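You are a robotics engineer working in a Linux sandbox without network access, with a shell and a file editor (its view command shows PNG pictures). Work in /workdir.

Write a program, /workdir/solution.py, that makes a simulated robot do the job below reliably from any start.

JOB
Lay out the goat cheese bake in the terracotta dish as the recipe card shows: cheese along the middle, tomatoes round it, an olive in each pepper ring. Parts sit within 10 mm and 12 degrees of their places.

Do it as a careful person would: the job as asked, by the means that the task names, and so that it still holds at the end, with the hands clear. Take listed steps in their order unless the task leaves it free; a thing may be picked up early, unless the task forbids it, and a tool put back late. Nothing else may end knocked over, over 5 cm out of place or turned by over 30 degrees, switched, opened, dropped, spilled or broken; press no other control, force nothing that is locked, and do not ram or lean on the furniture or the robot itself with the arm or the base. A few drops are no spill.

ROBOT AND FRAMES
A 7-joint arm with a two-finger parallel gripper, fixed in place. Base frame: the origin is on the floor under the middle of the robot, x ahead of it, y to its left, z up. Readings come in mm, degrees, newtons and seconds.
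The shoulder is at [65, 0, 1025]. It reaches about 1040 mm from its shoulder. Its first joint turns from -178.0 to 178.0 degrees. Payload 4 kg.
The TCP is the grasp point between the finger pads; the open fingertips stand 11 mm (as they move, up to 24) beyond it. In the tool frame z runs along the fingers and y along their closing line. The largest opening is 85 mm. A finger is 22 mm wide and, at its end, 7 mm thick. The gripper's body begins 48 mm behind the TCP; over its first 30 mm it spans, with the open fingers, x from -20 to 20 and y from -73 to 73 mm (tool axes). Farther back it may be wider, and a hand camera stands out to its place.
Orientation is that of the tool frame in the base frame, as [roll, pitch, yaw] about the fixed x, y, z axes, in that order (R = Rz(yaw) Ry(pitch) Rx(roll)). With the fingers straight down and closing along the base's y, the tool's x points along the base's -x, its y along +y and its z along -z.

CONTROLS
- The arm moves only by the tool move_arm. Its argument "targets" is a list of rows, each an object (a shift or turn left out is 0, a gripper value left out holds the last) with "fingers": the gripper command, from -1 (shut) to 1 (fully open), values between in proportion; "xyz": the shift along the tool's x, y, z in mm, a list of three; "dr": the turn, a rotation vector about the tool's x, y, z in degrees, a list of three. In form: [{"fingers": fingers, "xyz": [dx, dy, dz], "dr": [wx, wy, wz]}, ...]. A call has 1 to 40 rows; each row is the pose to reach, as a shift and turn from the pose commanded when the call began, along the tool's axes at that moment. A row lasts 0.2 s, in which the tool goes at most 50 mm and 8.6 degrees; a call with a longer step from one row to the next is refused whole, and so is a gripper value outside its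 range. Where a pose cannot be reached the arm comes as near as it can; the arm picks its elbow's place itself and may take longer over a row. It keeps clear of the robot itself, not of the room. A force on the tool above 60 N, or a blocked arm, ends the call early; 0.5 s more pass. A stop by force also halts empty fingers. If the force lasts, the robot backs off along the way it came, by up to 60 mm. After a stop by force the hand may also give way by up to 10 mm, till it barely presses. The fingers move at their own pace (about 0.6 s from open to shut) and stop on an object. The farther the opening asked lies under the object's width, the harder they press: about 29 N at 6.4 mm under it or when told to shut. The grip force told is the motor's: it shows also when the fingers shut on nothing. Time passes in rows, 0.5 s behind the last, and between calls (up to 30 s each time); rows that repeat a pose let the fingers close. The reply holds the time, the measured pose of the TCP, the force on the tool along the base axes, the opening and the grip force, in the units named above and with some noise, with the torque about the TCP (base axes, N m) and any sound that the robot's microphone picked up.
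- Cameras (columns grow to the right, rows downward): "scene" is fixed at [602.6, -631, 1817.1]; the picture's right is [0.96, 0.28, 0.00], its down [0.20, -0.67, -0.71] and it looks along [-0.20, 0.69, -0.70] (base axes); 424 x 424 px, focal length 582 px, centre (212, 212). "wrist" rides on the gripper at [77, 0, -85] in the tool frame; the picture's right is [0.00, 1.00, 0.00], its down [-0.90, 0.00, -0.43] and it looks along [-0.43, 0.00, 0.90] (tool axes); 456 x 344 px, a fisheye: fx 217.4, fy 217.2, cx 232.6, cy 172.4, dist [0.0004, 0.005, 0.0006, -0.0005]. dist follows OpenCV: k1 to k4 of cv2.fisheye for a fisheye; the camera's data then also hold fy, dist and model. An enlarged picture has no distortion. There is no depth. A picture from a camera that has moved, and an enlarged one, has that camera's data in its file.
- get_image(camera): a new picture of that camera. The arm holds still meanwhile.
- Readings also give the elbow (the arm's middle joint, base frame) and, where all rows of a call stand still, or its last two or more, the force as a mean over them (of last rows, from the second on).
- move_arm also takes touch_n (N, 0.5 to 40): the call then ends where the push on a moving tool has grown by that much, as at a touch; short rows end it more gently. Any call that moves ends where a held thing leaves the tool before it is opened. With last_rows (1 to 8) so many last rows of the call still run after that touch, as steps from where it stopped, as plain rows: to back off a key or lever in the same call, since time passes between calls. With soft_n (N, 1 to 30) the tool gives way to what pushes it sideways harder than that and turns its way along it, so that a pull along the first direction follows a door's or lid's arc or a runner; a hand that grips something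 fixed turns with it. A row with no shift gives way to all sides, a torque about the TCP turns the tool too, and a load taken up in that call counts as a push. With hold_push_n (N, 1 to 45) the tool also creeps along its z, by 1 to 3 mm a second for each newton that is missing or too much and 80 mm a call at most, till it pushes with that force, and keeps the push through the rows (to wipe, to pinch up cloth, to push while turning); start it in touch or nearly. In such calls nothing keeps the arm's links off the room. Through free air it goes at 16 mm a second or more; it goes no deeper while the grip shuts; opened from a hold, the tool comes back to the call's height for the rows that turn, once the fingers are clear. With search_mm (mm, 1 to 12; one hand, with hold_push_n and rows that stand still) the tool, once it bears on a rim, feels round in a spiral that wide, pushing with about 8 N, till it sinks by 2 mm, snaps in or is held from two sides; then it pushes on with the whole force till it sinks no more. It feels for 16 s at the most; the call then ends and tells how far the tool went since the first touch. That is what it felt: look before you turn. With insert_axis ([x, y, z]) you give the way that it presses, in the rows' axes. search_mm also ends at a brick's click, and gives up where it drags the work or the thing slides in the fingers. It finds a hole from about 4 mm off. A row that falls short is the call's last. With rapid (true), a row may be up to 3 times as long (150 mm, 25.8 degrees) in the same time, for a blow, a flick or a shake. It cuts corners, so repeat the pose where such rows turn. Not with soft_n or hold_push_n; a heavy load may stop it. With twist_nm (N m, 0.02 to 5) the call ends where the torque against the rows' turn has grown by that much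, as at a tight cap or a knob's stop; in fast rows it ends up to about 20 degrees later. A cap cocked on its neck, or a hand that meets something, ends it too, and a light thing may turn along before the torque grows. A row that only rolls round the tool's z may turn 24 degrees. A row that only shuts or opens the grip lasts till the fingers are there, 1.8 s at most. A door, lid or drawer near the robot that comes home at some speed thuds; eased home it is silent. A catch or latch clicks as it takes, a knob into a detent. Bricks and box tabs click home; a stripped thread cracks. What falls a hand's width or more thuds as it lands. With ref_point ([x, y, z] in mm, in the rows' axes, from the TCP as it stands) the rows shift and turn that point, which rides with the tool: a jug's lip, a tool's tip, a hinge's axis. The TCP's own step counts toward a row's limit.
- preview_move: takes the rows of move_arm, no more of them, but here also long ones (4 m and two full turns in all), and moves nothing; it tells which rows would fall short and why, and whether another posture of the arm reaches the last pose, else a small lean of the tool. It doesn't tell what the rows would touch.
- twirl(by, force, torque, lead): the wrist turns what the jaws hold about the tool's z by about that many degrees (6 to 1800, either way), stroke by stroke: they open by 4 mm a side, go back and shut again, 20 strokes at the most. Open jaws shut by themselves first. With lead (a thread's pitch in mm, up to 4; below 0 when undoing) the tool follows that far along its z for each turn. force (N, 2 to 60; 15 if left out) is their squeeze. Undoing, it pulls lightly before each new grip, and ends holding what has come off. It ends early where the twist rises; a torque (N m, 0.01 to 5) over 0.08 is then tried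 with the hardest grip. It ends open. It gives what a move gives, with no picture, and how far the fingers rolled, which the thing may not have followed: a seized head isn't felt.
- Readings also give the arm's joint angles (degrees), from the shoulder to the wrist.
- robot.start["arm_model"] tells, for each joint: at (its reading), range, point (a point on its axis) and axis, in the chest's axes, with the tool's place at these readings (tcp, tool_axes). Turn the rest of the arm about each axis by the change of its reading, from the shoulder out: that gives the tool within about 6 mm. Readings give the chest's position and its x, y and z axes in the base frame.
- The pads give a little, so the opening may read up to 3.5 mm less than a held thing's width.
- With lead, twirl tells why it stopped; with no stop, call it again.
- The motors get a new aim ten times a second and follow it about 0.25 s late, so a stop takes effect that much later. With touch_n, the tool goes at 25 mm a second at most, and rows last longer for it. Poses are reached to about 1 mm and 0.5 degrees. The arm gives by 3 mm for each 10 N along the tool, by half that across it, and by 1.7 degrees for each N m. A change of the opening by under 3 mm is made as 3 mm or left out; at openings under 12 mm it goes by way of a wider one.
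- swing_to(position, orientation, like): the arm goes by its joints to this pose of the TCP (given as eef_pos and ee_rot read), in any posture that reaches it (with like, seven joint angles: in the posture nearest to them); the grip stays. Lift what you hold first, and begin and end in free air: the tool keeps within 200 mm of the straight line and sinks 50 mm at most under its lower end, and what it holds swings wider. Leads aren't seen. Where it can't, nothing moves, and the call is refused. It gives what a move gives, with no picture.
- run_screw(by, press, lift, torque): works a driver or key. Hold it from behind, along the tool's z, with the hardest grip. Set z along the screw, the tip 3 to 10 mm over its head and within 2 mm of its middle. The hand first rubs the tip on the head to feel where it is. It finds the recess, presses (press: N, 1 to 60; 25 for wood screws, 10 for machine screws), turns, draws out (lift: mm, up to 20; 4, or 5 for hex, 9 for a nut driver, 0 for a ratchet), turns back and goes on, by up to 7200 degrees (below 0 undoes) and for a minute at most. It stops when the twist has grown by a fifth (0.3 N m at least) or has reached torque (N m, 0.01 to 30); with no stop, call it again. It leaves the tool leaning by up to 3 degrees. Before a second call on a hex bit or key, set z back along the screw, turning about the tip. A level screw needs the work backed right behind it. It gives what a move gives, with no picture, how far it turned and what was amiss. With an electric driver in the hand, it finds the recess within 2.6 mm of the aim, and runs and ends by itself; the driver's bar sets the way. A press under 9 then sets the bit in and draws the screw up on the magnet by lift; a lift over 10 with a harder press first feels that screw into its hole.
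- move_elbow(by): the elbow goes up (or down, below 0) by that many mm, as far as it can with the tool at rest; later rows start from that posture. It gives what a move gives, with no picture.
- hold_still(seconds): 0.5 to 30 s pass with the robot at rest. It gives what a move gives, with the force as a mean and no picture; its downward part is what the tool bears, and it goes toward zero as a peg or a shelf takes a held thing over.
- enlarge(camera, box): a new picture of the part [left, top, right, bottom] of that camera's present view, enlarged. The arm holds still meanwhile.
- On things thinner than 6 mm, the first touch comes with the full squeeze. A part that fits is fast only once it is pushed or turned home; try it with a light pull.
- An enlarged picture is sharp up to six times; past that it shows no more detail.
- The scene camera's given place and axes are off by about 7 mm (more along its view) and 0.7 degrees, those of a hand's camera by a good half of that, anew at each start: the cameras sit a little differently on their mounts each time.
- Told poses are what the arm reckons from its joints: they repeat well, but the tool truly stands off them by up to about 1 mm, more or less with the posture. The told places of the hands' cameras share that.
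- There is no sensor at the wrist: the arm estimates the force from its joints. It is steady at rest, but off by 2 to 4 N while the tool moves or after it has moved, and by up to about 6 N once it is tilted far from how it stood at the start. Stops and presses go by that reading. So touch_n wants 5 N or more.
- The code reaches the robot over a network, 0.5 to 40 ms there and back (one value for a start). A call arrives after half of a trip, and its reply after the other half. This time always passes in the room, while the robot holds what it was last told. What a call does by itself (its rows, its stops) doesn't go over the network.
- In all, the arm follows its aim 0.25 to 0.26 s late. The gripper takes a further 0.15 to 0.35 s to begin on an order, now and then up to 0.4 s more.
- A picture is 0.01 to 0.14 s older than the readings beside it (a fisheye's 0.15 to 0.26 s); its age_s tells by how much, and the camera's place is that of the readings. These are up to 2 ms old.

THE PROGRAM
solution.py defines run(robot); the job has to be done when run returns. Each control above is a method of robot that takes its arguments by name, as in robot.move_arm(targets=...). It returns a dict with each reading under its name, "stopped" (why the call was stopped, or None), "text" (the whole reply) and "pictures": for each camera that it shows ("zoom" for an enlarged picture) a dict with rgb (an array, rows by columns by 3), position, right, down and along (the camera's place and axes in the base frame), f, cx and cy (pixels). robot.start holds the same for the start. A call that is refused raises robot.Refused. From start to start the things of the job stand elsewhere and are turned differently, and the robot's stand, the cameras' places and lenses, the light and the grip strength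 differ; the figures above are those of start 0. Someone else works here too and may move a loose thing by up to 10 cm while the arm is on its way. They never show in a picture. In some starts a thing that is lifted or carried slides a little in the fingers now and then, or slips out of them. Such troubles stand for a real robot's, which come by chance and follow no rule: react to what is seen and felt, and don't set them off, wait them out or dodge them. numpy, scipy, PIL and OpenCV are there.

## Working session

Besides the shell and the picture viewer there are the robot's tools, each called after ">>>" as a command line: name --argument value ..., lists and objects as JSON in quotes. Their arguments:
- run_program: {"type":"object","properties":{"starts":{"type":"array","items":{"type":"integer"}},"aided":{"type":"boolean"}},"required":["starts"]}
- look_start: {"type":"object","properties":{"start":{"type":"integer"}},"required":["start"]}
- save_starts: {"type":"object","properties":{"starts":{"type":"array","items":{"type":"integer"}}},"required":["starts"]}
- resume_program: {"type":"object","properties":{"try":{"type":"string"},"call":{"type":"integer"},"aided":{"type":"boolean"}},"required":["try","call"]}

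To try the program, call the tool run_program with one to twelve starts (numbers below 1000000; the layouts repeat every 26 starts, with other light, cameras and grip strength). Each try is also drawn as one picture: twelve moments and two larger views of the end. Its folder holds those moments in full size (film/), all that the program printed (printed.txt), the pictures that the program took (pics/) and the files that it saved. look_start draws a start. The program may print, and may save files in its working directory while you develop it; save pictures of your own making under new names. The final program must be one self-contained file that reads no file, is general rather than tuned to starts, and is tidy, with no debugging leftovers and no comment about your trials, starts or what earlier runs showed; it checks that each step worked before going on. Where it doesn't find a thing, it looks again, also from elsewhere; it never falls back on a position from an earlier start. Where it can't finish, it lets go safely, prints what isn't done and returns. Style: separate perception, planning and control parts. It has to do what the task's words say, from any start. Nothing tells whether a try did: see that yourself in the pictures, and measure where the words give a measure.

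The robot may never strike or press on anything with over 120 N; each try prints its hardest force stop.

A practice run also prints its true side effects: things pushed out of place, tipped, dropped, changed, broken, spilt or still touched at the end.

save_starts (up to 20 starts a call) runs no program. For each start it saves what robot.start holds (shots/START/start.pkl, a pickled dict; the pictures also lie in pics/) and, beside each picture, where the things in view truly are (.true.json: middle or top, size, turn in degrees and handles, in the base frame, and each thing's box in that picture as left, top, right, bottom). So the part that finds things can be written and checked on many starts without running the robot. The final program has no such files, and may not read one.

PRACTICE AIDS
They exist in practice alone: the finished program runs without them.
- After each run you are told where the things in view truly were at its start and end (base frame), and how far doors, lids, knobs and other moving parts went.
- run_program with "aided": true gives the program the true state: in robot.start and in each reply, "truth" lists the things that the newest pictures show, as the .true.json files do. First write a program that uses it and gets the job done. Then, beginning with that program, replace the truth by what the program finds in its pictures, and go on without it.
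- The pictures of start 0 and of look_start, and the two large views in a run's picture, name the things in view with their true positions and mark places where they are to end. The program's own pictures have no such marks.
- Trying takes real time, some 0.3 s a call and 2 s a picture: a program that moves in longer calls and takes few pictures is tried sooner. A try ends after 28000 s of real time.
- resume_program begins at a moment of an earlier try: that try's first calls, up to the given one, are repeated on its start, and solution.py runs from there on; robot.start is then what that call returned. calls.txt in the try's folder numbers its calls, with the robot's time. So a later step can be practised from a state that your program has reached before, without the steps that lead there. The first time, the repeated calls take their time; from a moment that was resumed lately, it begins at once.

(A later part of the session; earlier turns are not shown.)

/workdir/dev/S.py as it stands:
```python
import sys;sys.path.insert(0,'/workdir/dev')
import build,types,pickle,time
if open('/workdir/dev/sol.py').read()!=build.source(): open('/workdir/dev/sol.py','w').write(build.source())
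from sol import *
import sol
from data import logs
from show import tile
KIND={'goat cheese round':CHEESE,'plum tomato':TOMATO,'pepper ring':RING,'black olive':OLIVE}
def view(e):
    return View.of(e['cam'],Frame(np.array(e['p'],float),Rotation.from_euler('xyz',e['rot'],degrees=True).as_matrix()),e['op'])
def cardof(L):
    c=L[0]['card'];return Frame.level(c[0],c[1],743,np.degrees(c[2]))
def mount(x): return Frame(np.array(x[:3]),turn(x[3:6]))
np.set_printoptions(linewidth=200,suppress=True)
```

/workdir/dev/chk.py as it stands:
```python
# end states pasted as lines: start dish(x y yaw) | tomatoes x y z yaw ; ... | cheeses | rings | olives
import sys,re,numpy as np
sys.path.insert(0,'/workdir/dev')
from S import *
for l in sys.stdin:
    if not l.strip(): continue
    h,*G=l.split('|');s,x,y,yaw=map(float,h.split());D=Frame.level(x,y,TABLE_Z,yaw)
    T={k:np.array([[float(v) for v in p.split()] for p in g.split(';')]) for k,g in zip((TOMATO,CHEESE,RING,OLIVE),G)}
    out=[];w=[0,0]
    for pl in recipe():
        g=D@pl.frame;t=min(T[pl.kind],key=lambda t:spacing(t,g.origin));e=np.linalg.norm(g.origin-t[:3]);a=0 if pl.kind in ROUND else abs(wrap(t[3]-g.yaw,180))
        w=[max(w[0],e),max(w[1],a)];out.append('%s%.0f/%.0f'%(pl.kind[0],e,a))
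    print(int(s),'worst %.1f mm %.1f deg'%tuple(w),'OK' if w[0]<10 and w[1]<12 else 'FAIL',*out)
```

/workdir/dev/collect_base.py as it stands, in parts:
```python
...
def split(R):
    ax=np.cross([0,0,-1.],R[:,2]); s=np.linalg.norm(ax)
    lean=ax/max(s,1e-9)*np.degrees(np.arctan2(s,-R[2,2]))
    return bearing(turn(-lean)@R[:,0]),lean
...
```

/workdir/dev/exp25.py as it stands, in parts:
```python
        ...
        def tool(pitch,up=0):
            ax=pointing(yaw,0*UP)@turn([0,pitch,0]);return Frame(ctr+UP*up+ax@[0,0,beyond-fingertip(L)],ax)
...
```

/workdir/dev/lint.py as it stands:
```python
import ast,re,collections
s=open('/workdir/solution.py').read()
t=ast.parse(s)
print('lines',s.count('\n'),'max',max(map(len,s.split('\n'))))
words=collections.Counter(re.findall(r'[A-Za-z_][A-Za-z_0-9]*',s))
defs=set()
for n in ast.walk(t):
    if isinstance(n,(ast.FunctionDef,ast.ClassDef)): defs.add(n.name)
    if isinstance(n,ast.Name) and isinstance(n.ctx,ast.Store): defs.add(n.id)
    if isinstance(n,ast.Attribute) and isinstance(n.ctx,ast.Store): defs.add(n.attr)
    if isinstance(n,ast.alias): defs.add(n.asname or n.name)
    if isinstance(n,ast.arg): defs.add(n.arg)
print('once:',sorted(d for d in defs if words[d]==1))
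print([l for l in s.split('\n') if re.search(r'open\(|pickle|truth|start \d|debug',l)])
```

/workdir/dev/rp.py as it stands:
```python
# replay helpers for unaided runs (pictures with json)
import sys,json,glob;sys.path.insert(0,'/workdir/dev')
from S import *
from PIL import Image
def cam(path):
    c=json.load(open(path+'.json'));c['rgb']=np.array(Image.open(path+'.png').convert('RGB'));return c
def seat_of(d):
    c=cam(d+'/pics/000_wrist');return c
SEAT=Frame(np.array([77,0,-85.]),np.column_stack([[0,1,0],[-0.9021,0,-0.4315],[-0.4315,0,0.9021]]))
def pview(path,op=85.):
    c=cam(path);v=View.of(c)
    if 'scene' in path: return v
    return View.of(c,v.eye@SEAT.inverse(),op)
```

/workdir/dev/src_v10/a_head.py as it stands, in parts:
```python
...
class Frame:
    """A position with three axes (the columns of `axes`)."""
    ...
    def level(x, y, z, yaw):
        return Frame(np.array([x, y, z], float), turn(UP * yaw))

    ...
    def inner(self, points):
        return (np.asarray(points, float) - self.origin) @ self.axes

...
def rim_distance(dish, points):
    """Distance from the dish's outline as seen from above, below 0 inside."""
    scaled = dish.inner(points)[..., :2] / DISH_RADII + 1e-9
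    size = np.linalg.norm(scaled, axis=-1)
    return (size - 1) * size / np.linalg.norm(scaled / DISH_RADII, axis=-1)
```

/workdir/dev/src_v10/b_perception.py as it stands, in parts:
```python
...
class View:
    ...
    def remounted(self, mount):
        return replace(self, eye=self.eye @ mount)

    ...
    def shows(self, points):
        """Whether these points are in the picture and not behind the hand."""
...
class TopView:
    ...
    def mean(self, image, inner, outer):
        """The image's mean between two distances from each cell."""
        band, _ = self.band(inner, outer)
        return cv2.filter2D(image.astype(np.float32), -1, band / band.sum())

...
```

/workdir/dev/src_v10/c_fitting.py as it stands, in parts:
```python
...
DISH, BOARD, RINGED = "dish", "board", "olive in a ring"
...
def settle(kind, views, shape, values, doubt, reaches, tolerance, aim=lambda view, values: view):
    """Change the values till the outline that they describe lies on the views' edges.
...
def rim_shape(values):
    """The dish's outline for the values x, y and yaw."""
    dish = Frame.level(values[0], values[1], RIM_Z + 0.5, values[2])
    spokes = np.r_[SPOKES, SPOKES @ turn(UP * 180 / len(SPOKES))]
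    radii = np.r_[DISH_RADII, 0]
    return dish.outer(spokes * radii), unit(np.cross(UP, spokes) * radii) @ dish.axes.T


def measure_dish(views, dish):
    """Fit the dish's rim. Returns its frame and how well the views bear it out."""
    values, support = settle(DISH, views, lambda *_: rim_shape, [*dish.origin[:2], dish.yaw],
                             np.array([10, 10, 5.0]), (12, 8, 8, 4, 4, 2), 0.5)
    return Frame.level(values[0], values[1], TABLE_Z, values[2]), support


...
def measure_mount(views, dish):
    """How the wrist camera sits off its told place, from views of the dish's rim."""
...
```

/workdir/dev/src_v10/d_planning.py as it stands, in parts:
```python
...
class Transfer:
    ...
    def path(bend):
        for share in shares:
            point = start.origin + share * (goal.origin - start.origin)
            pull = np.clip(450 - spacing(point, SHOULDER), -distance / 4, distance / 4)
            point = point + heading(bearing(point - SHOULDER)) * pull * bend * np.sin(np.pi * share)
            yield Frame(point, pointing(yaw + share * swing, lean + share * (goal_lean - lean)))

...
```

```bash
cd /workdir; python3 dev/chk.py <<E
75 352 397 61|407 368 768 61;340 490 768 44;432 437 768 78;362 308 768 44;295 427 768 61;270 358 768 78|352 399 761;382 451 761;325 345 761|381 451 776;324 345 776;354 398 776|380 449 780 -118;324 343 780 60;354 400 780 61
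76 442 421 59|357 384 768 76;389 452 768 60;497 389 768 59;449 332 768 42;433 513 768 43;522 459 768 76|472 472 761;412 371 761;442 420 761|472 472 776;412 368 776;442 421 776|442 419 780 56;412 367 780 -120;473 471 780 59
77 358 360 -128|364 449 768 35;443 387 768 68;409 322 768 52;353 271 768 35;270 333 768 67;309 399 768 52|396 409 761;359 361 761;322 314 761|322 314 776;396 408 776;359 360 776|323 316 780 47;394 408 779 56;361 359 780 -127
78 320 467 -2|317 405 768 -2;397 517 768 -19;322 530 768 -2;247 523 768 13;243 421 768 -20;392 412 768 12|260 468 761;320 467 761;378 460 761|380 464 776;261 469 776;320 466 776|380 465 780 -5;259 469 780 179;320 467 780 -1
79 259 514 48|306 471 768 47;348 535 768 64;271 602 768 31;213 555 768 48;246 424 768 30;170 497 768 64|260 515 761;219 471 761;300 558 761|260 515 776;300 558 776;219 470 776|260 514 780 -134;301 559 780 54;218 471 780 47
80 352 500 136|308 456 768 -45;440 486 768 -61;335 590 768 -27;395 546 768 -45;264 516 768 -61;370 413 768 -29|310 541 761;352 500 761;396 460 761|395 458 776;309 543 776;353 501 776|395 458 780 -44;309 543 780 -43;353 502 780 -44
81 370 382 -44|387 295 768 -28;352 470 768 -29;461 370 768 -60;413 427 768 -44;328 339 768 -46;281 397 768 -61|370 382 761;413 340 761;327 424 761|370 381 776;414 340 776;326 423 776|370 380 780 133;326 424 780 -44;413 340 780 -45
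82 374 366 -41|397 279 768 -25;466 358 768 -59;351 452 768 -25;416 414 768 -41;333 318 768 -41;285 374 768 -58|374 368 761;330 406 761;419 327 761|420 328 776;329 406 776;374 366 776|373 364 780 134;422 326 780 -41;330 407 780 -41
83 317 329 149|284 278 768 -31;280 411 768 -16;405 335 768 -49;349 383 768 -31;227 325 768 -48;353 247 768 -16|266 361 761;316 333 761;368 298 761|266 362 776;317 330 776;369 298 776|371 298 780 -29;268 361 780 -32;317 329 780 -33
84 443 419 56|358 385 768 73;527 453 768 72;440 510 768 39;498 384 768 56;445 330 768 38;392 454 768 56|443 418 761;415 367 761;475 467 761|409 368 776;443 418 776;477 468 776|410 365 780 -126;445 417 780 -123;477 469 780 -124
85 337 440 -123|392 405 768 58;340 350 768 40;285 473 768 56;420 474 768 72;253 406 768 76;333 533 768 40|368 489 761;338 441 761;308 389 761|369 489 776;338 441 776;306 390 776|305 391 780 56;369 486 780 57;340 442 780 58
86 360 432 -56|275 466 768 -73;442 401 768 -74;358 343 768 -39;359 522 768 -40;412 470 768 -57;307 398 768 -56|360 432 761;391 382 761;327 482 761|393 382 776;360 432 776;327 482 776|394 383 780 125;327 482 780 125;361 431 780 125
E
export OMP_NUM_THREADS=1 OPENBLAS_NUM_THREADS=1; python3 - <<'E'
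import sys;sys.path.insert(0,'/workdir/dev')
from rp import *
for run,D in (('077_start85',Frame.level(337,441,740,-123)),('073_start64',Frame.level(491,81,740,180))):
  d='/workdir/runs/%s/pics/'%run
  Z=sorted(glob.glob(d+'*_zoom.json'))[:5];m,dish,s=measure_mount([pview(z[:-5]) for z in Z],D);print(run,dish.origin,dish.yaw,s)
  for f in sorted(glob.glob(d+'*_wrist.json')):
    v=pview(f[:-5],36)
    if rim_distance(D,v.tool.origin)<0 and v.tool.origin[2]<845 and v.eye.origin[2]<930:
        v=v.remounted(m);o=[]
        for r in ((8,4,2),(12,8,8,4,4,2)):
            x,s=settle(DISH,[v],lambda *_:rim_shape,[*dish.origin[:2],dish.yaw],np.array([10,10,5.]),r,.5)
            rim,_=rim_shape(x);shown=v.shows(rim);dd=np.abs(rim_distance(dish,rim[shown])).mean()
            o.append('sup %.2f/%.2f dist %.1f %s'%(s,min(.38,.76*shown.mean()),dd,'ok' if s>min(.38,.76*shown.mean()) and dd<4 else 'MOVED'))
        print(f.split('/')[-1],D.inner(v.tool.origin).round(),'shown %.2f'%shown.mean(),*o)
E
```

```text
75 worst 4.8 mm 1.0 deg OK c2/0 c2/0 c2/0 t2/1 t5/0 t4/0 t1/0 t1/1 t2/0 p1/0 p2/0 p2/0 o2/1 o4/0 o1/1
76 worst 4.1 mm 3.0 deg OK c2/0 c1/0 c1/0 t3/0 t4/0 t1/1 t2/0 t2/0 t3/0 p2/0 p0/0 p1/0 o3/1 o2/3 o1/0
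77 worst 3.8 mm 5.0 deg OK c2/0 c1/0 c2/0 t1/0 t1/0 t3/0 t1/0 t2/2 t2/0 p1/0 p1/0 p2/0 o1/4 o3/1 o4/5
78 worst 5.3 mm 3.0 deg OK c1/0 c0/0 c5/0 t3/2 t2/0 t2/0 t3/2 t1/2 t1/0 p1/0 p1/0 p1/0 o1/1 o0/1 o0/3
79 worst 4.2 mm 6.0 deg OK c2/0 c1/0 c1/0 t4/1 t1/0 t1/0 t2/2 t2/1 t3/1 p1/0 p1/0 p1/0 o2/1 o1/2 o2/6
80 worst 2.2 mm 1.5 deg OK c2/0 c0/0 c1/0 t1/2 t1/0 t2/1 t1/0 t2/0 t2/1 p0/0 p1/0 p1/0 o0/0 o2/0 o1/1
81 worst 3.6 mm 3.0 deg OK c0/0 c0/0 c0/0 t0/2 t4/0 t1/0 t0/0 t1/0 t1/2 p1/0 p1/0 p1/0 o1/0 o2/3 o0/1
82 worst 3.4 mm 5.0 deg OK c1/0 c2/0 c1/0 t1/0 t3/2 t3/0 t2/0 t1/0 t2/0 p1/0 p0/0 p2/0 o2/0 o2/5 o3/0
83 worst 4.1 mm 2.0 deg OK c1/0 c4/0 c1/0 t1/1 t2/0 t2/0 t2/2 t0/1 t2/0 p1/0 p1/0 p2/0 o3/2 o0/2 o3/1
84 worst 6.0 mm 2.0 deg OK c6/0 c1/0 c2/0 t2/0 t2/0 t1/0 t1/2 t1/0 t5/0 p1/0 p1/0 p1/0 o4/2 o3/1 o1/0
85 worst 4.4 mm 2.5 deg OK c2/0 c1/0 c4/0 t0/2 t1/0 t4/1 t4/0 t1/2 t1/1 p2/0 p1/0 p2/0 o4/0 o4/1 o1/1
86 worst 4.1 mm 1.5 deg OK c1/0 c0/0 c3/0 t2/0 t2/2 t4/1 t2/0 t1/0 t2/0 p1/0 p0/0 p1/0 o1/1 o1/1 o1/1
077_start85 [337.34559416 440.4052822  740.        ] -122.73779944738965 0.5687026163796143
047_wrist.json [59.  1. 88.] shown 0.31 sup 0.44/0.24 dist 0.5 ok sup 0.45/0.24 dist 0.5 ok
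078_wrist.json [-1.  1. 90.] shown 0.38 sup 0.64/0.29 dist 0.3 ok sup 0.64/0.29 dist 0.3 ok
108_wrist.json [-60.   2.  89.] shown 0.49 sup 0.88/0.37 dist 0.9 ok sup 0.88/0.37 dist 0.9 ok
136_wrist.json [ 75. -53.  96.] shown 0.29 sup 0.34/0.22 dist 0.2 ok sup 0.34/0.22 dist 5.2 MOVED
168_wrist.json [ 76. -52.  97.] shown 0.29 sup 0.41/0.23 dist 2.0 ok sup 0.31/0.22 dist 5.2 MOVED
209_wrist.json [ 75. -52.  96.] shown 0.28 sup 0.40/0.22 dist 0.7 ok sup 0.32/0.21 dist 5.2 MOVED
240_wrist.json [ 76. -53.  96.] shown 0.28 sup 0.41/0.22 dist 0.6 ok sup 0.32/0.21 dist 5.0 MOVED
279_wrist.json [ 75. -52.  97.] shown 0.29 sup 0.39/0.22 dist 0.7 ok sup 0.32/0.22 dist 5.4 MOVED
333_wrist.json [ 76. -52.  98.] shown 0.29 sup 0.41/0.24 dist 1.8 ok sup 0.34/0.22 dist 5.4 MOVED
364_wrist.json [ 76. -53.  98.] shown 0.30 sup 0.39/0.24 dist 1.8 ok sup 0.16/0.23 dist 5.7 MOVED
429_wrist.json [-73. -54.  97.] shown 0.47 sup 0.76/0.36 dist 1.0 ok sup 0.76/0.36 dist 1.0 ok
457_wrist.json [  1. -61.  96.] shown 0.31 sup 0.37/0.24 dist 0.5 ok sup 0.37/0.24 dist 0.5 ok
483_wrist.json [76. 58. 97.] shown 0.32 sup 0.36/0.25 dist 2.9 ok sup 0.36/0.25 dist 2.9 ok
510_wrist.json [-75.  57.  94.] shown 0.50 sup 0.78/0.38 dist 1.1 ok sup 0.78/0.38 dist 1.1 ok
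535_wrist.json [-1. 65. 95.] shown 0.29 sup 0.46/0.22 dist 0.4 ok sup 0.46/0.22 dist 0.4 ok
561_wrist.json [61.  1. 89.] shown 0.36 sup 0.64/0.28 dist 0.9 ok sup 0.64/0.28 dist 0.9 ok
587_wrist.json [-2.  1. 87.] shown 0.38 sup 0.65/0.29 dist 0.5 ok sup 0.65/0.29 dist 0.5 ok
613_wrist.json [-59.   2.  87.] shown 0.50 sup 0.88/0.38 dist 1.2 ok sup 0.88/0.38 dist 1.2 ok
638_wrist.json [59.  4. 92.] shown 0.33 sup 0.55/0.25 dist 0.6 ok sup 0.55/0.25 dist 0.6 ok
694_wrist.json [ 0.  2. 92.] shown 0.38 sup 0.65/0.29 dist 0.7 ok sup 0.65/0.29 dist 0.7 ok
749_wrist.json [-57.   3.  94.] shown 0.50 sup 0.87/0.38 dist 1.2 ok sup 0.87/0.38 dist 1.2 ok
073_start64 [491.72957465  81.87505812 740.        ] 179.7551247091283 0.7763412738636
051_wrist.json [56.  1. 88.] shown 0.31 sup 0.58/0.24 dist 0.5 ok sup 0.58/0.24 dist 0.5 ok
082_wrist.json [-8. -3. 90.] shown 0.33 sup 0.57/0.25 dist 0.5 ok sup 0.57/0.25 dist 0.5 ok
111_wrist.json [-63.  -2.  89.] shown 0.49 sup 0.92/0.37 dist 0.9 ok sup 0.92/0.37 dist 0.9 ok
140_wrist.json [ 70. -55.  95.] shown 0.31 sup 0.44/0.24 dist 0.6 ok sup 0.45/0.24 dist 0.6 ok
168_wrist.json [-80. -58.  96.] shown 0.50 sup 0.69/0.38 dist 0.9 ok sup 0.69/0.38 dist 0.9 ok
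200_wrist.json [-80. -59.  96.] shown 0.49 sup 0.68/0.38 dist 0.9 ok sup 0.57/0.37 dist 2.3 ok
241_wrist.json [-78. -57.  95.] shown 0.50 sup 0.72/0.38 dist 0.8 ok sup 0.72/0.38 dist 0.8 ok
287_wrist.json [ -3. -65.  94.] shown 0.28 sup 0.41/0.21 dist 0.2 ok sup 0.42/0.21 dist 0.2 ok
314_wrist.json [70. 54. 94.] shown 0.30 sup 0.51/0.23 dist 1.0 ok sup 0.51/0.23 dist 1.0 ok
340_wrist.json [-80.  52.  93.] shown 0.50 sup 0.92/0.38 dist 0.5 ok sup 0.92/0.38 dist 0.5 ok
367_wrist.json [-5. 62. 93.] shown 0.28 sup 0.52/0.21 dist 0.4 ok sup 0.52/0.21 dist 0.4 ok
393_wrist.json [55. -1. 87.] shown 0.29 sup 0.54/0.22 dist 0.5 ok sup 0.54/0.22 dist 0.5 ok
419_wrist.json [-5. -1. 87.] shown 0.38 sup 0.69/0.29 dist 0.8 ok sup 0.69/0.29 dist 0.8 ok
445_wrist.json [-65.  -1.  87.] shown 0.54 sup 0.87/0.38 dist 1.3 ok sup 0.87/0.38 dist 1.3 ok
471_wrist.json [57. -3. 92.] shown 0.32 sup 0.59/0.25 dist 0.3 ok sup 0.59/0.25 dist 0.3 ok
504_wrist.json [-2. -3. 92.] shown 0.38 sup 0.69/0.29 dist 0.3 ok sup 0.69/0.29 dist 0.3 ok
536_wrist.json [-65.  -3.  94.] shown 0.48 sup 0.87/0.36 dist 0.8 ok sup 0.87/0.36 dist 0.8 ok
644_wrist.json [-64.  -1.  88.] shown 0.55 sup 0.87/0.38 dist 1.1 ok sup 0.87/0.38 dist 1.1 ok
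669_wrist.json [-63.  -2.  92.] shown 0.48 sup 0.88/0.36 dist 0.8 ok sup 0.88/0.36 dist 0.8 ok
```

```bash
cd /workdir && grep -n "reaches\|def measure_dish\|def dish_stands\|measure_dish(" src/*.py && sed -n '/^def measure_dish/,/^def [a-z_]*(/p' src/c_fitting.py | head -80; sed -n '/^def dish_stands/,+40p' src/c_fitting.py
```

```text
src/c_fitting.py:21:    """Points on the skin of an oblong part. `left` and `right` give how far it reaches to
src/c_fitting.py:143:def settle(kind, views, shape, values, doubt, reaches, tolerance, aim=lambda view, values: view):
src/c_fitting.py:151:    for reach in reaches:
src/c_fitting.py:280:def measure_dish(views, dish):
src/c_fitting.py:287:def dish_stands(view, dish):
src/c_fitting.py:289:    seen, support = measure_dish([view], dish)
src/c_fitting.py:303:    reaches = (20, 16, 12, 12, 8, 8, 5, 5, 3, 2)
src/c_fitting.py:304:    values, support = settle(DISH, views, lambda *_: rim_shape, guess, doubt, reaches, 0.5,
src/f_job.py:252:            dish, support = measure_dish([whole], self.dish)
def measure_dish(views, dish):
    """Fit the dish's rim. Returns its frame and how well the views bear it out."""
    values, support = settle(DISH, views, lambda *_: rim_shape, [*dish.origin[:2], dish.yaw],
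                             np.array([10, 10, 5.0]), (12, 8, 8, 4, 4, 2), 0.5)
    return Frame.level(values[0], values[1], TABLE_Z, values[2]), support


def dish_stands(view, dish):
def dish_stands(view, dish):
    """Whether the part of the rim that this view shows is where the dish should be."""
    seen, support = measure_dish([view], dish)
    rim, _ = rim_shape([*seen.origin[:2], seen.yaw])
    shown = view.shows(rim)
    return (support > min(0.38, 0.76 * shown.mean())
            and np.abs(rim_distance(dish, rim[shown])).mean() < 4)


def measure_mount(views, dish):
    """How the wrist camera sits off its told place, from views of the dish's rim."""
    def mount(values):
        return Frame(values[3:6], turn(values[6:]))

    guess = [*dish.origin[:2], dish.yaw] + [0] * 6
    doubt = np.array([20, 20, 5, 4, 4, 4, 0.5, 0.5, 0.5])
    reaches = (20, 16, 12, 12, 8, 8, 5, 5, 3, 2)
    values, support = settle(DISH, views, lambda *_: rim_shape, guess, doubt, reaches, 0.5,
                             lambda view, values: view.remounted(mount(values)))
    return mount(values), Frame.level(values[0], values[1], TABLE_Z, values[2]), support


def measure_board(views, board):
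    """Fit the edges of the cutting board."""
    steps = np.linspace(-0.45, 0.45, 16)
    side = np.column_stack([0 * steps + 0.5, steps, 0 * steps])
    points = np.concatenate([side @ turn(UP * 90 * k).T for k in range(4)])
    tangents = np.repeat([heading(90 * k + 90) for k in range(4)], len(steps), 0)

    def draw(values):
        frame = Frame.level(values[0], values[1], BOARD_Z, values[2])
        return frame.outer(points * [*BOARD_SIZE, 0]), tangents @ frame.axes.T

    values, _ = settle(BOARD, views, lambda *_: draw, [*board.origin[:2], board.yaw],
                       np.array([10, 10, 3.0]), (10, 6, 3), 1.0)
    return Frame.level(values[0], values[1], BOARD_Z, values[2])
```

```bash
cd /workdir && export OMP_NUM_THREADS=1 OPENBLAS_NUM_THREADS=1 && python3 - <<'E'
import sys
sys.path.insert(0,'/workdir/dev')
from ed import *
f='/workdir/src/c_fitting.py'
s=open(f).read()
s=s.replace('''def measure_dish(views, dish):
    """Fit the dish's rim. Returns its frame and how well the views bear it out."""
    values, support = settle(DISH, views, lambda *_: rim_shape, [*dish.origin[:2], dish.yaw],
                             np.array([10, 10, 5.0]), (12, 8, 8, 4, 4, 2), 0.5)''','''def measure_dish(views, dish, reaches=(12, 8, 8, 4, 4, 2)):
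    """Fit the dish's rim. Returns its frame and how well the views bear it out."""
    values, support = settle(DISH, views, lambda *_: rim_shape, [*dish.origin[:2], dish.yaw],
                             np.array([10, 10, 5.0]), reaches, 0.5)''')
s=s.replace('''    seen, support = measure_dish([view], dish)
    rim, _''','''    seen, support = measure_dish([view], dish, reaches=(8, 4, 2))
    rim, _''')
open(f,'w').write(s)
E
python3 dev/build.py && python3 dev/lint.py; diff dev/final_v10.py solution.py; cat src/f_job.py
```

```text
lines 1871 max 100
once: ['__matmul__', '__str__']
[]
742c742
< def measure_dish(views, dish):
---
> def measure_dish(views, dish, reaches=(12, 8, 8, 4, 4, 2)):
745c745
<                              np.array([10, 10, 5.0]), (12, 8, 8, 4, 4, 2), 0.5)
---
>                              np.array([10, 10, 5.0]), reaches, 0.5)
751c751
<     seen, support = measure_dish([view], dish)
---
>     seen, support = measure_dish([view], dish, reaches=(8, 4, 2))
# ======================================================================================
# The job
# ======================================================================================

class Cook:
    """Finds the things, then fills the recipe's places one by one, checking each."""
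    FAINT_FIT, SURE_FIT = 0.35, 0.45
    GOOD, FAIR, TOLERABLE = (6.5, 7.5), (8.0, 9.0), (10.0, 12.0)  # mm and degrees off a place
    TRIES = 20
    AWKWARD = {CHEESE: 16, TOMATO: 28, RING: 16, OLIVE: 16}  # costs that call for a second grip
    OLIVE_TWIST = 3.0  # an olive is a little skew, and turns back by this as it is handled
    # For each turn of the hand, where the camera stands over the dish to see its rim.
    RIM_VIEWS = {-100: (40, 70, 300), -40: (60, -80, 380), 0: (10, 0, 240),
                 40: (60, 80, 380), 100: (40, -70, 300)}

    def __init__(self, robot):
        self.robot, self.arm = robot, Arm(robot)
        self.camera = Camera(self.arm)
        self.card = self.dish = self.board = self.wood = None
        self.loose = {kind: [] for kind in SIZE}  # parts still to take, as roughly seen
        self.placed = {}  # for each filled place, its part in the dish's frame
        self.vacated = []  # parts as they lay flat before they were taken
        self.shunned = []  # tool poses in which a grip failed
        self.setbacks = []  # points where loose parts gave trouble
        self.surveys = 0
        self.places = recipe()
        self.tries = dict.fromkeys(self.places, 0)

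    def lying_at(self, place):
        return replace(self.placed[place], frame=self.dish @ self.placed[place].frame)

    def note(self, place, part):
        self.placed[place] = replace(part, frame=self.dish.inverse() @ part.frame)

    def around(self, loose=(), without=()):
        """The surroundings, leaving out the parts at some places."""
        placed = tuple(self.lying_at(place) for place in self.placed if place not in without)
        return Surroundings(self.card, self.dish, self.board,
                            placed, tuple(loose), tuple(self.shunned))

    def pile(self, place):
        """The filled ones of this place and those on it, in the order to empty them in."""
        pile = [other for other in self.places if other in self.placed and place in other.stack]
        return sorted(pile, key=lambda other: other.kind == CHEESE)

    def in_dish(self, point):
        return rim_distance(self.dish, point) < 0

    def go(self, pose, opening=WIDE_OPEN):
        """Take the empty hand to a pose."""
        self.arm.rise(min(pose.origin[2], CARRY_Z + 50))
        self.arm.aimed_opening = opening
        self.arm.travel(pose, self.around())

    def go_to_view(self, eye, target, **how):
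        """Take the camera to a viewpoint. Returns the pose for a second view beside it."""
        first, second = plan_view(self.camera.seat, eye, target, self.around(), **how)
        with suppress(Trouble):  # a view is of use even if the arm stops short
            self.go(first)
        return second

    def overview(self, spot):
        spot = spot * [1, 1, 0] + TABLE_Z * UP
        self.go_to_view(spot + 450 * UP, spot, leaned=20)
        return self.camera.look()

    def find(self, views, kind, centre, reach):
        """Parts of a kind that are not yet in their places."""
        taken = [part.centre for part in self.around().placed if part.kind == kind]
        found = find_parts(views, kind, centre, reach, self.card, self.wood, self.dish)
        return [part for part in found
                if all(spacing(part.centre, other) > 0.6 * SIZE[kind][1] + 8 for other in taken)]

    def remember(self, part, score):
        """Put a part on the list of loose ones; the highest score is taken first."""
        self.forget(part)
        self.loose[part.kind].append(replace(part, score=score))

    def forget(self, part):
        self.loose[part.kind] = [other for other in self.loose[part.kind]
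                                 if spacing(other.centre, part.centre) > SIZE[part.kind][1] * 0.8]

    # ---- getting the bearings ----

    def prepare(self):
        self.search_card()
        self.arm.rise(1075)
        self.search_dish()
        self.calibrate()
        self.survey()

    def search_card(self):
        reply = self.robot.start
        for _ in range(3):
            self.card = find_card(View.of(reply["pictures"]["scene"]))
            if self.card:
                return
            reply = self.robot.get_image(camera="scene")
        raise Trouble("the recipe card was not found")

    def search_dish(self):
        """Look for the dish where it was last seen, in front of the card, and farther afield."""
        spots = self.card.outer([(-250, 0, 0), (-280, 150, 0), (-280, -150, 0), (-380, 0, 0),
                                 (-250, 350, 0), (-250, -350, 0)])
        for spot in [self.dish.origin, *spots] if self.dish else spots:
            view = self.overview(spot)
            self.wood = wood_tone(view, self.card) if self.wood is None else self.wood
            dish = find_dish(view, spot, self.card, self.wood)
            if dish:
                return self.set_dish(dish)
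        raise Trouble("the dish was not found")

    def set_dish(self, dish):
        """The dish's frame lies on the table. Of the two ends, +x stays the same one: at
        first the right or far one."""
        wanted = self.dish.yaw if self.dish else self.card.yaw - 55
        self.dish = Frame.level(*dish.origin[:2], TABLE_Z, wanted + wrap(dish.yaw - wanted, 180))

    def calibrate(self):
        """Look at the dish's rim from all round, to learn how the camera truly sits."""
        for least_support in (self.SURE_FIT, self.SURE_FIT, self.FAINT_FIT):
            middle, views = self.dish.origin + (RIM_Z - TABLE_Z) * UP, []
            for turned, eye in self.RIM_VIEWS.items():
                offset = turn(UP * (bearing(middle - SHOULDER) + turned)) @ eye
                self.go_to_view(middle + offset, middle, turned=turned)
                views.append(self.camera.zoom(middle, 200))
            mount, dish, support = measure_mount(views, self.dish)
            if support > least_support:
                self.camera.mount = self.camera.mount @ mount
                return self.set_dish(dish)
            self.search_dish()
        raise Trouble("the dish's rim could not be measured")

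    def survey(self):
        """Look over the table for the board and the parts, each time from other places."""
        middle = self.card.inner(self.dish.origin)[1]
        back, shift = ((-250, 0), (-380, -100), (-130, 100))[self.surveys % 3]
        self.surveys += 1
        views = [self.overview(self.card.outer([back, middle + across + shift, 0]))
                 for across in (330, 0, -220, -440)]
        board = find_board(views, self.dish.origin, self.card, self.wood)
        self.board = measure_board(views, board) if board else self.board
        self.loose = {kind: self.find(views, kind, self.dish.origin, 760) for kind in SIZE}

    # ---- looking closely ----

    def levels(self, part):
        """The heights of the surfaces that a part may rest on where it is."""
        if self.in_dish(part.centre):
            return [SAUCE_Z, CHEESE_TOP_Z]
        floor = TRAY_Z if part.kind == TOMATO else TABLE_Z
        if self.board is None:
            return [floor, BOARD_Z]
        edge = board_distance(self.board, part.centre)
        if edge < -6:
            return [BOARD_Z]
        return [floor, BOARD_Z] if edge < SIZE[part.kind][0] / 2 + 8 else [floor]

    def measure(self, views, guess, place=None):
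        """Fit a part. One that is near its place lies level there."""
        if place:
            home = Part(place.kind, self.dish @ place.frame)
            level = replace(guess, frame=Frame.level(*guess.centre[:2], home.centre[2], 0))
            part = measure_part(views, level, [home.foot], [0])
            if part.score > self.SURE_FIT and spacing(part.centre, home.centre) < 10:
                return part
        low, high = (SAUCE_Z, RIM_Z) if self.in_dish(guess.centre) else (TABLE_Z, BOARD_Z + 6)
        rises = np.arange(low - 3, high + 4, 3) + SIZE[guess.kind][2] / 2 - guess.centre[2]
        return measure_part(views, guess, self.levels(guess), rises)

    def spot(self, view, guess):
        """Find a loose part again in a new view; it may have been moved."""
        near = self.find([view], guess.kind, guess.centre, 150)
        if not near:
            raise Trouble(f"no {guess.kind} lies where one was seen")
        return likeliest(near, guess.centre)

    def inspect(self, guess, attempt, place=None):
        """Measure the part at a place or the loose one near a guess, at each attempt from
        other sides. Returns it and its loose neighbours."""
        distance, radius = VIEW_DISTANCE[guess.kind], SIZE[guess.kind][0] / 2 + 25
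        for _ in range(3):
            aside = self.go_to_view(guess.centre + distance * UP, guess.centre,
                                    turned=(0, 70, -70)[attempt % 3], baseline=0.42 * distance)
            wide = self.camera.look()
            before, guess = guess, guess if place else self.spot(wide, guess)
            if spacing(guess.centre, before.centre) < 15:
                break
        views = [self.camera.zoom(guess.centre, radius)]
        self.go(aside)
        views.append(self.camera.zoom(guess.centre, radius))
        part = self.measure(views, guess, place)
        lenient = attempt > 2
        if part.kind == TOMATO:  # one that has rolled over fits poorly, but its colour tells
            lenient = attempt > 0 and (place or guess.score > SURE_LIKENESS[TOMATO])
        if part.score < (self.FAINT_FIT if lenient else self.SURE_FIT):
            raise Trouble(f"the {guess.kind} could not be made out")
        neighbours = [other for kind in SIZE for other in self.find([wide], kind, part.centre, 130)
                      if other.score > SURE_LIKENESS[kind] and apart(part, other)]
        return part, neighbours

    def setbacks_with(self, part):
        return sum(spacing(point, part.centre) < 25 for point in self.setbacks)

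    def credible(self, part):
        return part.score > SURE_LIKENESS[part.kind] and self.setbacks_with(part) < 4

    def is_stray(self, part):
        return self.credible(part) and self.in_dish(part.centre)

    def locate(self, kind):
        """Measure a loose part of this kind: a stray in the dish if there is one, else the
        likeliest, sparing those that gave trouble."""
        if not any(map(self.credible, self.loose[kind])):
            self.survey()
            self.check_dish()
        if not self.loose[kind]:
            raise Trouble(f"no {kind} was found")
        guess = max(self.loose[kind], key=lambda part: (
            self.is_stray(part), self.credible(part), part.score - self.setbacks_with(part) / 2))
        self.forget(guess)
        try:
            # From the side, something tall may look like a part: see it from high above first.
            doubtful = guess.score < SURE_LIKENESS[kind] + 0.08 and not self.in_dish(guess.centre)
            seen = self.spot(self.overview(guess.centre), guess) if doubtful else guess
            part, neighbours = self.inspect(seen, self.setbacks_with(guess))
        except Trouble:
            self.setbacks.append(guess.centre)
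            raise
        self.forget(part)
        return part, neighbours

    def verify(self, place):
        """Measure the part at a place from near by. If it is not there, it counts as loose."""
        known = self.lying_at(place)
        for attempt in range(2):
            with suppress(Trouble):
                part, neighbours = self.inspect(known, attempt, place)
                self.note(place, part)
                return part, neighbours
        del self.placed[place]
        self.remember(known, 2)
        raise Trouble(f"the {place} is not there")

    def view_dish(self):
        """Measure the dish again, wherever it now stands. Returns a view of all of it and
        two closer ones of its inside."""
        for _ in range(3):
            middle = self.dish.origin + 30 * UP
            aside = self.go_to_view(middle + 270 * UP, middle, leaned=6, baseline=100)
            whole = self.camera.zoom(middle, 200)
            dish, support = measure_dish([whole], self.dish)
            shift = spacing(dish.origin, self.dish.origin)
            if support > self.SURE_FIT and shift < 10:
                if shift > 1.5 or abs(wrap(dish.yaw - self.dish.yaw)) > 1:
                    self.set_dish(dish)
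                first = self.camera.zoom(middle, 120)
                self.go(aside)
                return [whole, first, self.camera.zoom(middle, 120)]
            self.search_dish()
        raise Trouble("the dish could not be made out")

    def follow_up(self, views, place):
        """The part at a place as these views of the whole dish show it. The score 0 means
        that they do not show it well, which calls for a closer look."""
        known = self.lying_at(place)
        part = recheck_part(views, known)
        seen = part.score > self.FAINT_FIT
        unmoved = seen and spacing(part.centre, known.centre) < 2.5
        if place.kind == OLIVE:  # too small to be measured from here
            return known if unmoved else replace(known, score=0)
        if place.kind == CHEESE and len(self.pile(place)) > 1:
            return rested(part, [SAUCE_Z]) if seen else known  # its ring hides most of it
        if unmoved and 0 < 0.8 * known.score < part.score:
            return rested(part, self.levels(part))
        part = self.measure(views, known, place)
        return part if part.score > self.FAINT_FIT else replace(known, score=0)

    def check_dish(self):
        """Check every part that was put in the dish, and look for strays."""
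        views = self.view_dish()
        for place in self.placed:
            self.note(place, self.follow_up(views[1:], place))
        for kind in SIZE:
            for part in self.find(views, kind, self.dish.origin, 180):
                if self.in_dish(part.centre):
                    self.remember(part, 1.5 if part.score > SURE_LIKENESS[kind] else part.score)

    # ---- moving a part ----

    def goals(self, place):
        """The frames in which a part fills this place, each with a cost."""
        frame = self.dish @ place.frame
        if place.kind == OLIVE:  # the fingers do not fit into the ring, so it is let go just above
            over_ring = (self.lying_at(place.on).centre - frame.origin) * [1, 1, 0]
            frame = frame.shifted(over_ring) @ Frame.level(0, 0, 0, self.OLIVE_TWIST)
            return [(frame.shifted(UP * drop), drop / 2) for drop in (0, 3, 5.7, 8, 11)]
        if place.kind == TOMATO:  # a little farther out, a finger has room beside the cheese
            outward = frame.axes[:, 1] * np.sign(place.y)
            return [(frame.shifted(outward * shift) @ Frame.level(0, 0, 0, yaw),
                     shift / 3 + yaw / 6) for yaw in (0, 180) for shift in (0, 1.5, 3)]
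        return [(frame, 0)]

    def loose_beside(self, part):
        return [other for parts in self.loose.values() for other in parts if apart(part, other)]

    def free_spots(self, part):
        """A few points near a part where one lay flat before. The tray is for tomatoes."""
        spots = [other.underside for other in self.vacated
                 if part.kind == TOMATO or other.kind != TOMATO]
        spots = [spot for spot in spots if rim_distance(self.dish, spot) > 40
                 and all(spacing(spot, other.centre) > 60 for other in self.loose_beside(part))
                 and (self.board is None or abs(board_distance(self.board, spot)) > 25)]
        if (part.kind == TOMATO or part.on_edge) and not self.in_dish(part.centre):
            spots.append(part.underside)
        return sorted(spots, key=lambda spot: spacing(spot, part.centre))[:4]

    def pick(self, plan):
        arm, part = self.arm, plan.part
        hover = backed(plan.pick, APPROACH)
        self.go(hover.shifted(UP * max(0, CARRY_Z + 25 - hover.origin[2])), plan.opening)
        arm.slide(hover)
        again = recheck_part([self.camera.zoom(part.centre, SIZE[part.kind][0] / 2 + 22)], part)
        if again.score < 0.3 or spacing(again.centre, part.centre) > 3.5:
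            raise Trouble(f"the {part.kind} has moved")
        if arm.feel_to(plan.pick, 5) > 2.5 or not arm.grip(part.kind, plan.grip.width):
            self.shunned.append(plan.pick)
            raise Trouble(f"the fingers did not get hold of the {part.kind}")

    def carry(self, plan, goal):
        """Lift the held part and bring it above a pose."""
        arm = self.arm

        def above(pose):
            foot = Part(plan.part.kind, pose @ plan.grip.tool.inverse()).foot
            return pose.shifted(UP * max(8, CARRY_Z - foot))

        start = arm.pose
        if arm.slide(start.shifted(UP * 8), 4) or arm.slide(above(start), 20) or not arm.holding:
            raise Trouble(f"the {plan.part.kind} slipped out")
        arm.travel(above(goal), self.around(), step=30)
        if not arm.holding:
            raise Trouble(f"the {plan.part.kind} slipped out")

    def set_down(self, plan, goal):
        if self.arm.feel_to(goal.shifted(UP * 0.3), 4) > 14 and self.arm.holding:
            raise Trouble(f"something is in the way of the {plan.part.kind}")
        self.arm.release()

    def transfer(self, plan):
        self.pick(plan)
        if plan.is_nudge:
            self.arm.slide(self.arm.pose.shifted(UP * 1.5))
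            self.arm.feel_to(plan.put.shifted(UP * 1.5), 2)
        else:
            self.carry(plan, plan.put)
            if self.in_dish(plan.put.origin) and not dish_stands(self.camera.look(), self.dish):
                raise Trouble("the dish has moved")
        self.set_down(plan, plan.put)

    def recover(self, plan):
        """After a setback: lay a part that is still held back where it was and free the
        hand. Returns the part as it should now lie, roughly."""
        arm, part = self.arm, plan.part
        if arm.holding and spacing(arm.pose.origin, plan.pick.origin) > 5:
            with suppress(Trouble):
                self.carry(plan, plan.pick)
        if arm.holding:
            arm.feel_to(arm.pose.shifted(UP * (plan.pick.origin[2] - arm.pose.origin[2])), 4)
        under_hand = arm.pose.outer(plan.grip.tool.inverse().origin)
        arm.release()
        if spacing(under_hand, part.centre) < 40:
            return part
        return replace(part, frame=Frame.level(*under_hand[:2], part.centre[2], 0))

    def lose(self, part, place):
        """Note where a part was left that did not get where it should."""
        home = place and (self.dish @ place.frame).origin
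        if place and part.kind != TOMATO and spacing(part.centre, home) < 22:
            roughly = Frame.level(*part.centre[:2], home[2], part.frame.yaw)
            self.note(place, Part(part.kind, roughly))
        else:
            self.remember(part, 1.5)
            self.setbacks.append(part.centre)

    def carry_out(self, plan, place):
        """Move a part to or from a place, or a stray out of the dish if the place is None."""
        self.placed.pop(place, None)
        if plan.part.frame.tilt < LEVEL and not self.in_dish(plan.part.centre):
            self.vacated.append(plan.part)
        try:
            self.transfer(plan)
        except Trouble:
            self.lose(self.recover(plan), place)
            raise
        if self.in_dish(plan.result.centre):
            self.note(place, plan.result)
        else:
            self.remember(plan.result, 2)

    def park(self, part, neighbours, place=None):
        """Lay a part from the dish, or one that stands on its edge, flat on the table."""
        loose = neighbours + [other for other in self.loose_beside(part) if self.credible(other)
                              and all(apart(other, neighbour) for neighbour in neighbours)]
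        plan = plan_parking(part, self.free_spots(part), self.around(loose, [place]))
        if plan.cost == np.inf:
            self.lose(part, place)
            raise Trouble(f"no room to lay the {part.kind} aside")
        self.carry_out(plan, place)

    def clear(self, place):
        """Empty a place and those on it, to be filled again in their order."""
        for other in self.pile(place):
            self.park(*self.verify(other), other)

    def obstacle(self, part, neighbours, own):
        """The place that is easiest to clear so that the fingers can get at a part, or None."""
        def parking_cost(thing, loose, without):
            around = self.around(loose, [own, *without])
            return plan_parking(thing, self.free_spots(thing), around).cost

        easiest, least = None, np.inf
        for place in self.placed:
            pile = self.pile(place)
            if place == own or np.linalg.norm(self.lying_at(place).centre - part.centre) > 70:
                continue
            effort = 8 * len(pile) + parking_cost(part, neighbours, pile)
            if effort < least:
                effort += parking_cost(self.lying_at(pile[0]), [part, *neighbours], pile[:1])
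            if effort < least:
                easiest, least = place, effort
        return easiest

    def bring(self, part, neighbours, place):
        """Take a part to its place; where that is awkward, to a better spot for a new grip."""
        if part.on_edge:
            return self.park(part, neighbours, place)
        goals, around = self.goals(place), self.around(neighbours, [place])
        plan = plan_placing(part, goals, around)
        if plan.cost > self.AWKWARD[part.kind]:
            detour = plan_detour(part, self.free_spots(part), goals, around)
            plan = detour if detour.cost < plan.cost else plan
        if plan.cost < np.inf:
            return self.carry_out(plan, place)
        if place not in self.placed:
            self.lose(part, place)
        obstacle = self.obstacle(part, neighbours, place)
        if obstacle is None:
            raise Trouble(f"no room or reach to move the {part.kind}")
        self.clear(obstacle)

    def fill(self, place):
        """Take the next step towards having a part lie well in this place."""
        if place in self.placed:
            part, neighbours = self.verify(place)
            if self.settled(place):
                return
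        strays = [kind for kind in SIZE
                  if kind != place.kind and any(map(self.is_stray, self.loose[kind]))]
        if any(other != place for other in self.pile(place)):
            self.clear(place)
        elif place in self.placed:
            self.bring(part, neighbours, place)
        elif strays:
            self.park(*self.locate(strays[0]))
        else:
            self.bring(*self.locate(place.kind), place)
        self.check_dish()

    # ---- the whole job ----

    def within(self, place, limits):
        part = self.placed.get(place)
        return bool(part and part.score > 0 and np.all(np.less(place.error(part.frame), limits)))

    def settled(self, place):
        """A part is set right readily while nothing is in the way, else only if need be."""
        later = self.places[self.places.index(place) + 1:]
        free = place.kind != OLIVE and not any(other in self.placed for other in later)
        return self.within(place, self.GOOD if free and self.tries[place] < 4 else self.FAIR)

    def next_place(self):
        for place in self.places:
            ready = place.on is None or place.on in self.placed
            if ready and not self.settled(place) and self.tries[place] < self.TRIES:
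                return place
        return None

    def look_again(self, place):
        """After a setback: look for the missing part on the table, now and then in its very
        place, where it may have fallen, and see what has become of the dish."""
        if place not in self.placed and self.tries[place] % 2 == 0:
            self.survey()
        if place not in self.placed and self.tries[place] % 5 == 0:
            self.note(place, Part(place.kind, self.dish @ place.frame))
        self.check_dish()

    def work(self):
        self.prepare()
        while place := self.next_place():
            self.tries[place] += 1
            try:
                self.fill(place)
            except Trouble as trouble:
                print(f"Trying again: {trouble}.")
                with suppress(Trouble):
                    self.look_again(place)

    def withdraw(self):
        """Leave the hand empty and well above the table."""
        if self.arm.holding:
            self.arm.feel_to(self.arm.pose.shifted(UP * (BOARD_Z - self.arm.pose.origin[2])), 4)
            self.arm.release()
        self.arm.rise(CARRY_Z + 100)

    def undone(self):
        return [place for place in self.places if not self.within(place, self.TOLERABLE)]


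def run(robot):
    cook = Cook(robot)
    try:
        cook.work()
    except (Trouble, robot.Refused) as trouble:
        print(f"Stopped: {trouble}.")
    cook.withdraw()
    undone = cook.undone()
    print("Not done: " + "; ".join(map(str, undone)) if undone else "The bake is laid out.")
```

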